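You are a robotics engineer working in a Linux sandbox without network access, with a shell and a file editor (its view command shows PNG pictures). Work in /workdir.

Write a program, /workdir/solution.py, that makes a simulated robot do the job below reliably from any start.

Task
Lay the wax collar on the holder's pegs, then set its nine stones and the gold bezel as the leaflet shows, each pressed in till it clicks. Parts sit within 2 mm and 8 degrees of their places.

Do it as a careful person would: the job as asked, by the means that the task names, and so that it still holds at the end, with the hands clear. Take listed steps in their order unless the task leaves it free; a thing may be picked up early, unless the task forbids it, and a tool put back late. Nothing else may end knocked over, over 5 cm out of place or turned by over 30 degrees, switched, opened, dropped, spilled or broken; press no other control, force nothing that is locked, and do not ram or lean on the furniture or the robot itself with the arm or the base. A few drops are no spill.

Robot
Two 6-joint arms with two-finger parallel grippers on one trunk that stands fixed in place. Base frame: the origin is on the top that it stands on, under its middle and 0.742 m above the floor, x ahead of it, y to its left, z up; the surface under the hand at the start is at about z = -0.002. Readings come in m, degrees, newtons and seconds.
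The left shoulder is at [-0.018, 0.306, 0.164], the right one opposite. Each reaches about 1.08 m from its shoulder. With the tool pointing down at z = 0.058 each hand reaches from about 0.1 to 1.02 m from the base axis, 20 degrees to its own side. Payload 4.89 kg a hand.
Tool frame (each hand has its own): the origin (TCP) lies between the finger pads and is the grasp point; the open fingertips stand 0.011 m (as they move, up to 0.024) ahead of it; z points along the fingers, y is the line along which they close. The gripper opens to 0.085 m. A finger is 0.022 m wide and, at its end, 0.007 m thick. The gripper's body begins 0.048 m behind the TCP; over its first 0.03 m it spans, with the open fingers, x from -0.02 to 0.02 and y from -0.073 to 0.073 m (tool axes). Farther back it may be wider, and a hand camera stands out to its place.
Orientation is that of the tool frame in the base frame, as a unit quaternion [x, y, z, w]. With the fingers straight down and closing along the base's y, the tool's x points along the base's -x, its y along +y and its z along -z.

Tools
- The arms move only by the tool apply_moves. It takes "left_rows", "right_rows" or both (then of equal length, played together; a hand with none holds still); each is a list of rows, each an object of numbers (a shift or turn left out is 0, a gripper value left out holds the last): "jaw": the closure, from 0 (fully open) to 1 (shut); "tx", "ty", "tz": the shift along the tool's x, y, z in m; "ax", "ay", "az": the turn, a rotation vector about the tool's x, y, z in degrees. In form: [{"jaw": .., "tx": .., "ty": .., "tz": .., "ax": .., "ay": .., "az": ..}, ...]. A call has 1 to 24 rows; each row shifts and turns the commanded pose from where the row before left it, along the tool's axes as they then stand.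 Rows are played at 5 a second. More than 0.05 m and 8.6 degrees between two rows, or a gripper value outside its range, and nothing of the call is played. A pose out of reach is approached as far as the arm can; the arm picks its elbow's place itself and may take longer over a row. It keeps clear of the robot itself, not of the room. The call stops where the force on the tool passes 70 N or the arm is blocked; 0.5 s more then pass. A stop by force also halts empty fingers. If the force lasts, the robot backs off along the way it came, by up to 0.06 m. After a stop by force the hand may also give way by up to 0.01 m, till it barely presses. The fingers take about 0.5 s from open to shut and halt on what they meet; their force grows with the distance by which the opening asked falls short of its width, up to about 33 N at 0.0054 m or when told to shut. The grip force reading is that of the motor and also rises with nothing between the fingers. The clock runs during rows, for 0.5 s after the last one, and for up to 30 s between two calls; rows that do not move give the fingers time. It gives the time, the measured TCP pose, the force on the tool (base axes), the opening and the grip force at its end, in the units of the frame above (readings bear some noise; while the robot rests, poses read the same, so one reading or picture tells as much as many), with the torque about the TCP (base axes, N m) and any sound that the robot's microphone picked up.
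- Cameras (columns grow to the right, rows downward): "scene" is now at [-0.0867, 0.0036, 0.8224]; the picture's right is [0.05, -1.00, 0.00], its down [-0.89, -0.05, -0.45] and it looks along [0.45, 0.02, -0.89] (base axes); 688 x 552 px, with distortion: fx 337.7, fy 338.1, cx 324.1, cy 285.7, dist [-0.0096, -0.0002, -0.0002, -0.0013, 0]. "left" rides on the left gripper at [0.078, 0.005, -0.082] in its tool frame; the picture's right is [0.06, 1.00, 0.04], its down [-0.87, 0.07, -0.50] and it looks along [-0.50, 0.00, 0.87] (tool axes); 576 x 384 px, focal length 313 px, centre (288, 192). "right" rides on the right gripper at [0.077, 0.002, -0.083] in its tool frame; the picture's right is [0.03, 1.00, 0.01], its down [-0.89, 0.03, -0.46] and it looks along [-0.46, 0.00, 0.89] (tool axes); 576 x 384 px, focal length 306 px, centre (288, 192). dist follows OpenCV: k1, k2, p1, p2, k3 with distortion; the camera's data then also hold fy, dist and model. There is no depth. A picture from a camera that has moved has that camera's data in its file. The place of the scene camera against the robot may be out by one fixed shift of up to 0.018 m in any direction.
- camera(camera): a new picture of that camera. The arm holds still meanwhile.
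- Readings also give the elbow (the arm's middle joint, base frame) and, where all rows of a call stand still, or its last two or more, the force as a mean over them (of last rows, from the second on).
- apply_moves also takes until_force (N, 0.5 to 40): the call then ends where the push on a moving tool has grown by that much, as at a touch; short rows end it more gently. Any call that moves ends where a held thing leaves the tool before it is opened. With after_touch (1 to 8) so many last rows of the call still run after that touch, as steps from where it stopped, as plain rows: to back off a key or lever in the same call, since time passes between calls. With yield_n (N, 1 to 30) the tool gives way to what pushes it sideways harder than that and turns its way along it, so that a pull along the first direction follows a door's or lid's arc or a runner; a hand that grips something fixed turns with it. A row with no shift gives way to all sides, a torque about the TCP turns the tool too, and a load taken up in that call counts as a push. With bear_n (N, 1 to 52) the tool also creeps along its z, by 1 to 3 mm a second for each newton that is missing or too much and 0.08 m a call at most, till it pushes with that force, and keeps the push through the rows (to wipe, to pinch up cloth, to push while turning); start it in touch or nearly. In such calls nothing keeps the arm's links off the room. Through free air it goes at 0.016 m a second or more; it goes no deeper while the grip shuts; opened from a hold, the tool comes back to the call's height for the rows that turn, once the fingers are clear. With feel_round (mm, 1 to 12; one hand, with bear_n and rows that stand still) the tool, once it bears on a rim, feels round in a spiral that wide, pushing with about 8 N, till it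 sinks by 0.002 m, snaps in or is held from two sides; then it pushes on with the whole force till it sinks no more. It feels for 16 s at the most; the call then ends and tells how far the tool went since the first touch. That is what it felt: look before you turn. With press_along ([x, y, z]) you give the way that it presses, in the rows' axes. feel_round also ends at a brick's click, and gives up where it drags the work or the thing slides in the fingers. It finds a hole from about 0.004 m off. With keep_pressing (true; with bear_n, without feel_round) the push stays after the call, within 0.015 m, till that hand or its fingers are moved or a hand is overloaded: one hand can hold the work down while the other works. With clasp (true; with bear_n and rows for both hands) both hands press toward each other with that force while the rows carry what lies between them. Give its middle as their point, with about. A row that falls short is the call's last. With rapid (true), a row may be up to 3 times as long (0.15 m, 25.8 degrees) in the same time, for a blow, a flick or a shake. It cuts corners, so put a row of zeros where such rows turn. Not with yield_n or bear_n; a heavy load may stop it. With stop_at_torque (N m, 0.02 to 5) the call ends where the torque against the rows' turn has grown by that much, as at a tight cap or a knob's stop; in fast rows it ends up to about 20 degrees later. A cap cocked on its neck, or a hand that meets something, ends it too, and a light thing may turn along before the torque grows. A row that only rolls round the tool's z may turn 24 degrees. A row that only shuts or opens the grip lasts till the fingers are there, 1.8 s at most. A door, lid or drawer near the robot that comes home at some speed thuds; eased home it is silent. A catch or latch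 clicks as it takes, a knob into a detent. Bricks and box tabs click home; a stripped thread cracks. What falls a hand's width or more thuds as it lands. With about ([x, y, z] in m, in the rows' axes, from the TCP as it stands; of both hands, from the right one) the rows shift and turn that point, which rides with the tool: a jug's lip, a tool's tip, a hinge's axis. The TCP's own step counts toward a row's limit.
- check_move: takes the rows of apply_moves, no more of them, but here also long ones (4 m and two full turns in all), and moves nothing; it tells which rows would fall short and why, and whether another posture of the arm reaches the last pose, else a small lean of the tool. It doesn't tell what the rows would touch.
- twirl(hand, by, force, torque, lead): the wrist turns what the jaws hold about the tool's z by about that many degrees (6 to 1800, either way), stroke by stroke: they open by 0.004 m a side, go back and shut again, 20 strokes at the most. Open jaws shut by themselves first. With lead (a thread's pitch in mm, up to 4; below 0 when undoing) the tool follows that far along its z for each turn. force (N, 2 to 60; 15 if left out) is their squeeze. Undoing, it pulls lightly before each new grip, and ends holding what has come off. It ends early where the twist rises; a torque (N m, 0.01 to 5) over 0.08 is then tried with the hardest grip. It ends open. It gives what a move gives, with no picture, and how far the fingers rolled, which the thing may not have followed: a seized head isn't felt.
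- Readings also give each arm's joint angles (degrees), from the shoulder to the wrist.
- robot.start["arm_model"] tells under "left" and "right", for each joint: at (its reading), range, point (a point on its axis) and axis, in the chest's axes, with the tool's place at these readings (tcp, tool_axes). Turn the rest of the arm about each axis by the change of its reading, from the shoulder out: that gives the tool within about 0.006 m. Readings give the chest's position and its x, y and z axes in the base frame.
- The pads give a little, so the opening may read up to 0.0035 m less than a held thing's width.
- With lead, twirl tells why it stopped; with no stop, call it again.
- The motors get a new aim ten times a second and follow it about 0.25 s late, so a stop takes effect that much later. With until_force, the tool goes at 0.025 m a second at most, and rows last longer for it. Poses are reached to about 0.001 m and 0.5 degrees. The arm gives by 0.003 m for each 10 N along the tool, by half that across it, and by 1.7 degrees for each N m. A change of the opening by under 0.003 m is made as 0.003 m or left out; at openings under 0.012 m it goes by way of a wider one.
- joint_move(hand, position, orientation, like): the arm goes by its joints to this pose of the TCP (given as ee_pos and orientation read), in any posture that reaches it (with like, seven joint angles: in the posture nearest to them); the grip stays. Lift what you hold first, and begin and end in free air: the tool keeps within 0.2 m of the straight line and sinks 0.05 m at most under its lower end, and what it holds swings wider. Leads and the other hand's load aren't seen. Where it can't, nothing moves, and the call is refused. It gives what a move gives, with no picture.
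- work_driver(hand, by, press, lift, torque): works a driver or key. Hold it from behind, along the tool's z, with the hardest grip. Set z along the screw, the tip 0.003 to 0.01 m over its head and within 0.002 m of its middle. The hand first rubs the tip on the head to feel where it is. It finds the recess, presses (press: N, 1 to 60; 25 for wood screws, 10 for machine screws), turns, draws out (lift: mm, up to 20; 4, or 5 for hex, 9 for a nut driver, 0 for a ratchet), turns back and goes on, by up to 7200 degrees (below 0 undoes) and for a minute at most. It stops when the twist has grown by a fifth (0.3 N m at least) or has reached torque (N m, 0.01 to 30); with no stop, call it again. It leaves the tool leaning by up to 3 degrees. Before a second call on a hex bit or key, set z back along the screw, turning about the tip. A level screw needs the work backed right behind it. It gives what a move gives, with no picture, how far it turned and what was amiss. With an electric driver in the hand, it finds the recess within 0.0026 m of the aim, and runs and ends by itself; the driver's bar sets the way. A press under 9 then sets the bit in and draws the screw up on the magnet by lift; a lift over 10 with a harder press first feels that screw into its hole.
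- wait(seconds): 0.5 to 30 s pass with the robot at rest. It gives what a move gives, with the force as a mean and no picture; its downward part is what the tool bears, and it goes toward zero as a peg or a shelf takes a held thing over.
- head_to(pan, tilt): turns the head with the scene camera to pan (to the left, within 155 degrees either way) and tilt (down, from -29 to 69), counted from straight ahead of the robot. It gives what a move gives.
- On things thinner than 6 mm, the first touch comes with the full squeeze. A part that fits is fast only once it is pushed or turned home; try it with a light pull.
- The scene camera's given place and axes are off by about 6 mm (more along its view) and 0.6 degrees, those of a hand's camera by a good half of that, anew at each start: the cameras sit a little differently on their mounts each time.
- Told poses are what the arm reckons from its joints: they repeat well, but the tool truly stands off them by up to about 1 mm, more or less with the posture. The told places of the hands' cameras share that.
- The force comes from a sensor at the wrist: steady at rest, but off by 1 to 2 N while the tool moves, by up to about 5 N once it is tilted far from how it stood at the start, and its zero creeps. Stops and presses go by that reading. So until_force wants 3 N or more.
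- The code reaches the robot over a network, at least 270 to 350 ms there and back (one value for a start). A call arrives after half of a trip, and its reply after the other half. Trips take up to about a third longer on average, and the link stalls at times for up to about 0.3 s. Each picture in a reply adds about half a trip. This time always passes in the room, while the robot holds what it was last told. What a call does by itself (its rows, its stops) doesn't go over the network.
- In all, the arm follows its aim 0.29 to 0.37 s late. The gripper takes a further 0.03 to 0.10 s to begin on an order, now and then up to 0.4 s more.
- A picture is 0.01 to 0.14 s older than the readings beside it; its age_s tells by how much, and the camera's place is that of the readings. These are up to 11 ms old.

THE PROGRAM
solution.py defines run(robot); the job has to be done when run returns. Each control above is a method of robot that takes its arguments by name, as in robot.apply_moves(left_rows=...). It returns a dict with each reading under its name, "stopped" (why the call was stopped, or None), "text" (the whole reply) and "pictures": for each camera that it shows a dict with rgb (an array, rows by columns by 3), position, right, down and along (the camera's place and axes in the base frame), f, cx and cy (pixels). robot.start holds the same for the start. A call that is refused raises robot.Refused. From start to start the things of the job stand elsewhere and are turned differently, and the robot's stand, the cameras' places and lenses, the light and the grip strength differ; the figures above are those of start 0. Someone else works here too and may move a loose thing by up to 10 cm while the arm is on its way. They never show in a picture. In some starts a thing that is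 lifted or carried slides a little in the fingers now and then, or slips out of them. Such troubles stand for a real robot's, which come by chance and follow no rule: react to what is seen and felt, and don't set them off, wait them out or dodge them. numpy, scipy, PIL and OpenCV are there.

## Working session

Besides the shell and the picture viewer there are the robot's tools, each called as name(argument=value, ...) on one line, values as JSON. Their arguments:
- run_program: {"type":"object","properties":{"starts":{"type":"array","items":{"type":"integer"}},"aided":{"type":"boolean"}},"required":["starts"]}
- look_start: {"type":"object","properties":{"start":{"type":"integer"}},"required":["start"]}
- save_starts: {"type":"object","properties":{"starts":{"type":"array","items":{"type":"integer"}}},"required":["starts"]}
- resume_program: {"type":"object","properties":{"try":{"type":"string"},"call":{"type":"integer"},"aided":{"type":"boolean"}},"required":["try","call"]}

Start 0 reads:
clock: 0.0
left_ee_pos: [0.474, -0.0285, 0.2914]
left_orientation: [0.0, 1.0, 0.0, 0.0]
left_ft_force: [0.0, 0.0, 0.0]
left_wrist_torque: [0.0, 0.0, 0.0]
left_opening: 0.0853
left_gripper_force: 0.0
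left_joint angles: [34.6, 14.4, 0.0, 81.8, 96.2, 90.0, 34.6]
left_elbow: [0.143, 0.354, 0.5761]
right_ee_pos: [0.4639, -0.425, 0.3346]
right_orientation: [0.001, 1.0, 0.0, 0.001]
right_ft_force: [0.0, 0.0, 0.0]
right_wrist_torque: [0.0, 0.0, 0.0]
right_opening: 0.0853
right_gripper_force: 0.0
right_joint angles: [-20.1, -15.2, 0.0, 104.8, 89.7, 90.0, -20.0]
right_elbow: [-0.0418, -0.3751, 0.5741]
chest position: [0.0001, 0.0001, 0.1641]
chest axes: [[1.0, 0.0002, 0.0], [-0.0002, 1.0, 0.0], [0.0, 0.0, 1.0]]
head pan, tilt: [2.9, 63.4]
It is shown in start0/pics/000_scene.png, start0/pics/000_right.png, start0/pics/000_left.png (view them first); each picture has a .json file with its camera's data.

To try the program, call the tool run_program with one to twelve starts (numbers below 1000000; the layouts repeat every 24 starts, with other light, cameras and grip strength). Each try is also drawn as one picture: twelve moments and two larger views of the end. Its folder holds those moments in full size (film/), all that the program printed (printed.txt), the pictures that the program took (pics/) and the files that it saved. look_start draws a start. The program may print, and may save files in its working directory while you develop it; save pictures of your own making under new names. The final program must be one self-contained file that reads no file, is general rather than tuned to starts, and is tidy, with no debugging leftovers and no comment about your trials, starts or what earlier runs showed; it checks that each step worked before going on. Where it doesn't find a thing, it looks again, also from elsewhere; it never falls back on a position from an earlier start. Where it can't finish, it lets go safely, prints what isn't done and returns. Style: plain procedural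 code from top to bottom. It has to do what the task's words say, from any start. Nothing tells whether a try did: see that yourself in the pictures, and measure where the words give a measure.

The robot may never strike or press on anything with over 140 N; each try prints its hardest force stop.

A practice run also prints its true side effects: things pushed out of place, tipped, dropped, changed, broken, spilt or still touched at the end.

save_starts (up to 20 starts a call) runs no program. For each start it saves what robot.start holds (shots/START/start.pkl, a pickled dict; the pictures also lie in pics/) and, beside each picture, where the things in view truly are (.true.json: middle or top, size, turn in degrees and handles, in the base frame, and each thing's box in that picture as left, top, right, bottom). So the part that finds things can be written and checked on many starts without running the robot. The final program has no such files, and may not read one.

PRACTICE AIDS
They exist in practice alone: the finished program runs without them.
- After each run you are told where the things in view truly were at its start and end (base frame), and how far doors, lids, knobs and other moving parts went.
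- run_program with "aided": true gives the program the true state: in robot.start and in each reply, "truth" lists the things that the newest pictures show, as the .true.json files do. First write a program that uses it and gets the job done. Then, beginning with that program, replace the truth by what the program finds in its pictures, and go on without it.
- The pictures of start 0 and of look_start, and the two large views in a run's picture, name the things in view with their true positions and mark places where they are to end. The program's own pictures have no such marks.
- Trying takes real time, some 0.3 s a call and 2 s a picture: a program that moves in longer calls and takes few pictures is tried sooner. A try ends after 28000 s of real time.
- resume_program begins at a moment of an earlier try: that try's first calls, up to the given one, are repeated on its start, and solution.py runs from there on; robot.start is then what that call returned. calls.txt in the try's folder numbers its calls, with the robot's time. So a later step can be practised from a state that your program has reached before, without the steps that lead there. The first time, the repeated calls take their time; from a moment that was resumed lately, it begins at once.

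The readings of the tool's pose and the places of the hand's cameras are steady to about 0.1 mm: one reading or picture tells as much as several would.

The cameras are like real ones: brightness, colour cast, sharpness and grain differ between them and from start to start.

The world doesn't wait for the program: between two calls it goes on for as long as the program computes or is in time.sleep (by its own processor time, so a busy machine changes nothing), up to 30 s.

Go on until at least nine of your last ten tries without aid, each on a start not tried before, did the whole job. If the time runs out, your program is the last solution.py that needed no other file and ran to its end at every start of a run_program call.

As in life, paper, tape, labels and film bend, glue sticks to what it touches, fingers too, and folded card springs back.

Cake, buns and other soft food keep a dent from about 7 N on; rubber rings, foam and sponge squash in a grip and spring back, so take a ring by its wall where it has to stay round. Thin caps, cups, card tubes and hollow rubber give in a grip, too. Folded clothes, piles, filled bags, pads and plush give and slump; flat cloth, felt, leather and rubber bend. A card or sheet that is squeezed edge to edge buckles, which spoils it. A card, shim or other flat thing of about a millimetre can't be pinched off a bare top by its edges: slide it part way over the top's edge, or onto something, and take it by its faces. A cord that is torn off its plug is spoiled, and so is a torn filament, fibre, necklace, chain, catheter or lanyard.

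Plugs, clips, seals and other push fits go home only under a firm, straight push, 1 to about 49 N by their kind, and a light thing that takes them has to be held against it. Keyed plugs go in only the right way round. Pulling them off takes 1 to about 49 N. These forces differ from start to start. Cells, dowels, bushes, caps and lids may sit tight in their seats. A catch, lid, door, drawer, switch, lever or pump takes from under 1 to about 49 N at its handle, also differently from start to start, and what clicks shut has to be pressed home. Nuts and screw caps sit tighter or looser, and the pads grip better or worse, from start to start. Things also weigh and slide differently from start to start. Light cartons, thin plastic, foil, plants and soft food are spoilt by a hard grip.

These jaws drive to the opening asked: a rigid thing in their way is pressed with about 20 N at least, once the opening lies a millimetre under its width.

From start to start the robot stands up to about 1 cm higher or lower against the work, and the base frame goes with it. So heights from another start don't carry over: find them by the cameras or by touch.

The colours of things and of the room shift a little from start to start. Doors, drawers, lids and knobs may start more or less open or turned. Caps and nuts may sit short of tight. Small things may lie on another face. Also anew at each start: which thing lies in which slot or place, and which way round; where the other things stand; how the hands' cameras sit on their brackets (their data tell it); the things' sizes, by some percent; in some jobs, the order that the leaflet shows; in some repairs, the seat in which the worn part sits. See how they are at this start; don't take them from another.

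```bash
cd /workdir && ls -laR . | head -50 && for f in start0/pics/*.json; do echo $f; cat $f; echo; done; nproc; free -g; python3 -c "import cv2, scipy, numpy; print(cv2.__version__, scipy.__version__, numpy.__version__)"; pip list 2>/dev/null
```

```text
.:
total 16
drwxr-xr-x  4 agent agent 4096 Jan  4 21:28 .
drwxr-xr-x 22 root  root  4096 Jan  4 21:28 ..
drwxr-xr-x  2 agent agent 4096 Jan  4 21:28 pics
drwxr-xr-x  3 agent agent 4096 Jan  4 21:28 start0

./pics:
total 8
drwxr-xr-x 2 agent agent 4096 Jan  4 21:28 .
drwxr-xr-x 4 agent agent 4096 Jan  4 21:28 ..

./start0:
total 12
drwxr-xr-x 3 agent agent 4096 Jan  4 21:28 .
drwxr-xr-x 4 agent agent 4096 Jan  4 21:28 ..
drwxr-xr-x 2 agent agent 4096 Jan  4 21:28 pics

./start0/pics:
total 1032
drwxr-xr-x 2 agent agent   4096 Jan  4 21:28 .
drwxr-xr-x 3 agent agent   4096 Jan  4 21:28 ..
-rw-r--r-- 1 agent agent    201 Jan  1  1970 000_left.json
-rw-r--r-- 1 agent agent 331372 Jan  1  1970 000_left.png
-rw-r--r-- 1 agent agent    200 Jan  1  1970 000_right.json
-rw-r--r-- 1 agent agent 237770 Jan  1  1970 000_right.png
-rw-r--r-- 1 agent agent    279 Jan  1  1970 000_scene.json
-rw-r--r-- 1 agent agent 462525 Jan  1  1970 000_scene.png
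start0/pics/000_left.json
{"position": [0.3957, -0.0238, 0.3748], "right": [-0.0576, 0.9977, -0.0358], "down": [0.8649, 0.0678, 0.4975], "along": [0.4987, -0.0024, -0.8668], "f": 313.2, "cx": 288.0, "cy": 192.0, "age_s": 0.048}
start0/pics/000_right.json
{"position": [0.3858, -0.4232, 0.4167], "right": [-0.0235, 0.9996, -0.0117], "down": [0.8861, 0.0263, 0.4628], "along": [0.4629, 0.0006, -0.8864], "f": 306.1, "cx": 288.0, "cy": 192.0, "age_s": 0.029}
start0/pics/000_scene.json
{"position": [-0.0867, 0.0036, 0.8224], "right": [0.0507, -0.9987, 0.0], "down": [-0.8929, -0.0453, -0.448], "along": [0.4474, 0.0227, -0.8941], "f": 337.7, "cx": 324.1, "cy": 285.7, "fy": 338.1, "dist": [-0.0096, -0.0002, -0.0002, -0.0013, 0], "model": "radial", "age_s": 0.022}
2
               total        used        free      shared  buff/cache   available
Mem:               3           0           3           0           0           3
Swap:              0           0           0
4.12.0 1.16.1 2.3.5
```

View /workdir/start0/pics/000_scene.png

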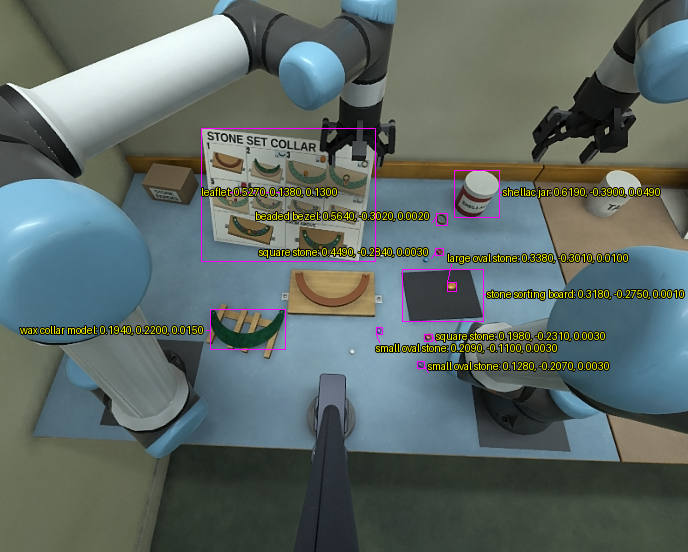

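View /workdir/start0/pics/000_left.png

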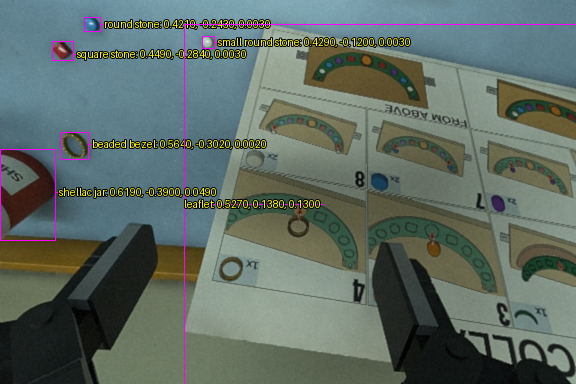

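View /workdir/start0/pics/000_right.png

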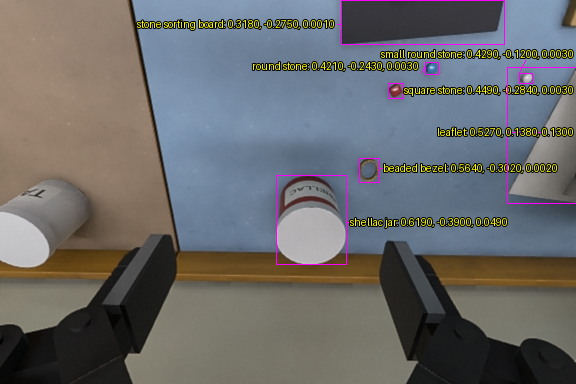

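save_starts(starts=[0,1,2,3,4,5,6,7,8,9,10,11,12,13,14,15,16,17,18,19])

```text
shots/0: start.pkl, pics/000_scene.true.json, pics/000_right.true.json, pics/000_left.true.json
shots/1: start.pkl, pics/000_scene.true.json, pics/000_right.true.json, pics/000_left.true.json
shots/2: start.pkl, pics/000_scene.true.json, pics/000_right.true.json, pics/000_left.true.json
shots/3: start.pkl, pics/000_scene.true.json, pics/000_right.true.json, pics/000_left.true.json
shots/4: start.pkl, pics/000_scene.true.json, pics/000_right.true.json, pics/000_left.true.json
shots/5: start.pkl, 
shots/6: start.pkl, pics/000_scene.true.json, pics/000_right.true.json, pics/000_left.true.json
shots/7: start.pkl, pics/000_scene.true.json, pics/000_right.true.json, pics/000_left.true.json
shots/8: start.pkl, pics/000_scene.true.json, pics/000_right.true.json, pics/000_left.true.json
shots/9: start.pkl, pics/000_scene.true.json, pics/000_right.true.json, pics/000_left.true.json
shots/10: start.pkl, pics/000_scene.true.json, pics/000_right.true.json, pics/000_left.true.json
shots/11: start.pkl, pics/000_scene.true.json, pics/000_right.true.json, pics/000_left.true.json
shots/12: start.pkl, pics/000_scene.true.json, pics/000_right.true.json, pics/000_left.true.json
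shots/13: start.pkl, pics/000_scene.true.json, pics/000_right.true.json, pics/000_left.true.json
shots/14: start.pkl, pics/000_scene.true.json, pics/000_right.true.json, pics/000_left.true.json
shots/15: start.pkl, pics/000_scene.true.json, pics/000_right.true.json, pics/000_left.true.json
shots/16: start.pkl, pics/000_scene.true.json, pics/000_right.true.json, pics/000_left.true.json
shots/17: start.pkl, pics/000_scene.true.json, pics/000_right.true.json, pics/000_left.true.json
shots/18: start.pkl, pics/000_scene.true.json, pics/000_right.true.json, pics/000_left.true.json
shots/19: start.pkl, pics/000_scene.true.json, pics/000_right.true.json, pics/000_left.true.json
```

```bash
cd /workdir && ls -R shots | head -40; cat shots/0/pics/*.true.json
```

```text
shots:
0
1
10
11
12
13
14
15
16
17
18
19
2
3
4
5
6
7
8
9

shots/0:
pics
start.pkl

shots/0/pics:
000_left.json
000_left.png
000_left.true.json
000_right.json
000_right.png
000_right.true.json
000_scene.json
000_scene.png
000_scene.true.json

shots/1:
pics
start.pkl
{"time_s": 0.0, "things": [{"name": "wax collar model", "centre": [0.194, 0.22, 0.015], "size": [0.189, 0.1, 0.007], "yaw": -87.0, "tilt": 0, "foot_top_z": [0.012, 0.018]}, {"name": "large oval stone", "centre": [0.338, -0.301, 0.01], "size": [0.018, 0.025, 0.012], "yaw": 32.0, "tilt": 0, "foot_top_z": [0.004, 0.016]}, {"name": "square stone", "centre": [0.198, -0.231, 0.003], "size": [0.014, 0.014, 0.01], "yaw": -154.0, "tilt": 0, "foot_top_z": [-0.002, 0.009]}, {"name": "square stone", "centre": [0.449, -0.284, 0.003], "size": [0.014, 0.014, 0.01], "yaw": -54.0, "tilt": 0, "foot_top_z": [-0.002, 0.009], "box": [52, 41, 73, 60]}, {"name": "small oval stone", "centre": [0.209, -0.11, 0.003], "size": [0.012, 0.016, 0.01], "yaw": 107.0, "tilt": 0, "foot_top_z":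 [-0.002, 0.009]}, {"name": "small oval stone", "centre": [0.128, -0.207, 0.003], "size": [0.012, 0.016, 0.01], "yaw": -35.0, "tilt": 0, "foot_top_z": [-0.002, 0.009]}, {"name": "round stone", "centre": [0.421, -0.243, 0.003], "size": [0.013, 0.013, 0.01], "yaw": -153.0, "tilt": 0, "foot_top_z": [-0.002, 0.009], "box": [84, 17, 100, 31]}, {"name": "small round stone", "centre": [0.429, -0.12, 0.003], "size": [0.011, 0.011, 0.01], "yaw": -3.0, "tilt": 0, "foot_top_z": [-0.002, 0.009], "box": [202, 36, 214, 48]}, {"name": "beaded bezel", "centre": [0.564, -0.302, 0.002], "size": [0.028, 0.035, 0.007], "yaw": 96.0, "tilt": 0, "foot_top_z": [-0.002, 0.006], "box": [61, 132, 88, 159]}, {"name": "leaflet", "centre": [0.527, 0.138, 0.13], "size": [0.416, 0.191, 0.263], "yaw": -97.0, "tilt": 0, "foot_top_z": [-0.002, 0.261], "box": [184, 24, 576, 384]}, {"name": "shellac jar", "centre": [0.619, -0.39, 0.049], "size": [0.089, 0.089, 0.101], "yaw": -99.0, "tilt": 0, "foot_top_z": [-0.002, 0.099], "box": [0, 149, 55, 240]}, {"name": "stone sorting board", "centre": [0.318, -0.275, 0.001], "size": [0.187, 0.139, 0.006], "yaw": -84.0, "tilt": 0, "foot_top_z": [-0.002, 0.004]}]}{"time_s": 0.0, "things": [{"name": "wax collar model", "centre": [0.194, 0.22, 0.015], "size": [0.189, 0.1, 0.007], "yaw": -87.0, "tilt": 0, "foot_top_z": [0.012, 0.018]}, {"name": "large oval stone", "centre": [0.338, -0.301, 0.01], "size": [0.018, 0.025, 0.012], "yaw": 32.0, "tilt": 0, "foot_top_z": [0.004, 0.016]}, {"name": "square stone", "centre": [0.198, -0.231, 0.003], "size": [0.014, 0.014, 0.01], "yaw": -154.0, "tilt": 0, "foot_top_z": [-0.002, 0.009]}, {"name": "square stone", "centre": [0.449, -0.284, 0.003], "size": [0.014, 0.014, 0.01], "yaw": -54.0, "tilt": 0, "foot_top_z": [-0.002, 0.009], "box":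 [388, 83, 403, 98]}, {"name": "small oval stone", "centre": [0.209, -0.11, 0.003], "size": [0.012, 0.016, 0.01], "yaw": 107.0, "tilt": 0, "foot_top_z": [-0.002, 0.009]}, {"name": "small oval stone", "centre": [0.128, -0.207, 0.003], "size": [0.012, 0.016, 0.01], "yaw": -35.0, "tilt": 0, "foot_top_z": [-0.002, 0.009]}, {"name": "round stone", "centre": [0.421, -0.243, 0.003], "size": [0.013, 0.013, 0.01], "yaw": -153.0, "tilt": 0, "foot_top_z": [-0.002, 0.009], "box": [425, 62, 438, 74]}, {"name": "small round stone", "centre": [0.429, -0.12, 0.003], "size": [0.011, 0.011, 0.01], "yaw": -3.0, "tilt": 0, "foot_top_z": [-0.002, 0.009], "box": [519, 73, 532, 83]}, {"name": "beaded bezel", "centre": [0.564, -0.302, 0.002], "size": [0.028, 0.035, 0.007], "yaw": 96.0, "tilt": 0, "foot_top_z": [-0.002, 0.006], "box": [359, 158, 379, 182]}, {"name": "leaflet", "centre": [0.527, 0.138, 0.13], "size": [0.416, 0.191, 0.263], "yaw": -97.0, "tilt": 0, "foot_top_z": [-0.002, 0.261], "box": [507, 67, 576, 203]}, {"name": "shellac jar", "centre": [0.619, -0.39, 0.049], "size": [0.089, 0.089, 0.101], "yaw": -99.0, "tilt": 0, "foot_top_z": [-0.002, 0.099], "box": [276, 175, 346, 264]}, {"name": "stone sorting board", "centre": [0.318, -0.275, 0.001], "size": [0.187, 0.139, 0.006], "yaw": -84.0, "tilt": 0, "foot_top_z": [-0.002, 0.004], "box": [341, 0, 504, 44]}]}{"time_s": 0.0, "things": [{"name": "wax collar model", "centre": [0.194, 0.22, 0.015], "size": [0.189, 0.1, 0.007], "yaw": -87.0, "tilt": 0, "foot_top_z": [0.012, 0.018], "box": [210, 309, 285, 349]}, {"name": "large oval stone", "centre": [0.338, -0.301, 0.01], "size": [0.018, 0.025, 0.012], "yaw": 32.0, "tilt": 0, "foot_top_z": [0.004, 0.016], "box": [447, 282, 456, 291]}, {"name": "square stone", "centre": [0.198, -0.231, 0.003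], "size": [0.014, 0.014, 0.01], "yaw": -154.0, "tilt": 0, "foot_top_z": [-0.002, 0.009], "box": [424, 334, 432, 341]}, {"name": "square stone", "centre": [0.449, -0.284, 0.003], "size": [0.014, 0.014, 0.01], "yaw": -54.0, "tilt": 0, "foot_top_z": [-0.002, 0.009], "box": [435, 248, 443, 255]}, {"name": "small oval stone", "centre": [0.209, -0.11, 0.003], "size": [0.012, 0.016, 0.01], "yaw": 107.0, "tilt": 0, "foot_top_z": [-0.002, 0.009], "box": [376, 327, 382, 334]}, {"name": "small oval stone", "centre": [0.128, -0.207, 0.003], "size": [0.012, 0.016, 0.01], "yaw": -35.0, "tilt": 0, "foot_top_z": [-0.002, 0.009], "box": [417, 361, 424, 368]}, {"name": "round stone", "centre": [0.421, -0.243, 0.003], "size": [0.013, 0.013, 0.01], "yaw": -153.0, "tilt": 0, "foot_top_z": [-0.002, 0.009]}, {"name": "small round stone", "centre": [0.429, -0.12, 0.003], "size": [0.011, 0.011, 0.01], "yaw": -3.0, "tilt": 0, "foot_top_z": [-0.002, 0.009]}, {"name": "beaded bezel", "centre": [0.564, -0.302, 0.002], "size": [0.028, 0.035, 0.007], "yaw": 96.0, "tilt": 0, "foot_top_z": [-0.002, 0.006], "box": [436, 213, 447, 225]}, {"name": "leaflet", "centre": [0.527, 0.138, 0.13], "size": [0.416, 0.191, 0.263], "yaw": -97.0, "tilt": 0, "foot_top_z": [-0.002, 0.261], "box": [201, 128, 375, 261]}, {"name": "shellac jar", "centre": [0.619, -0.39, 0.049], "size": [0.089, 0.089, 0.101], "yaw": -99.0, "tilt": 0, "foot_top_z": [-0.002, 0.099], "box": [454, 170, 499, 217]}, {"name": "stone sorting board", "centre": [0.318, -0.275, 0.001], "size": [0.187, 0.139, 0.006], "yaw": -84.0, "tilt": 0, "foot_top_z": [-0.002, 0.004], "box": [402, 269, 483, 321]}]}
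```

save_starts(starts=[20,21,22,23,24,25,26,27,28,29,30,31])

```text
shots/20: start.pkl, pics/000_scene.true.json, pics/000_right.true.json, pics/000_left.true.json
shots/21: start.pkl, pics/000_scene.true.json, pics/000_right.true.json, pics/000_left.true.json
shots/22: start.pkl, pics/000_scene.true.json, pics/000_right.true.json, pics/000_left.true.json
shots/23: start.pkl, pics/000_scene.true.json, pics/000_right.true.json, pics/000_left.true.json
shots/24: start.pkl, pics/000_scene.true.json, pics/000_right.true.json, pics/000_left.true.json
shots/25: start.pkl, pics/000_scene.true.json, pics/000_right.true.json, pics/000_left.true.json
shots/26: start.pkl, pics/000_scene.true.json, pics/000_right.true.json, pics/000_left.true.json
shots/27: start.pkl, pics/000_scene.true.json, pics/000_right.true.json, pics/000_left.true.json
shots/28: start.pkl, pics/000_scene.true.json, pics/000_right.true.json, pics/000_left.true.json
shots/29: start.pkl, 
shots/30: start.pkl, pics/000_scene.true.json, pics/000_right.true.json, pics/000_left.true.json
shots/31: start.pkl, pics/000_scene.true.json, pics/000_right.true.json, pics/000_left.true.json
```

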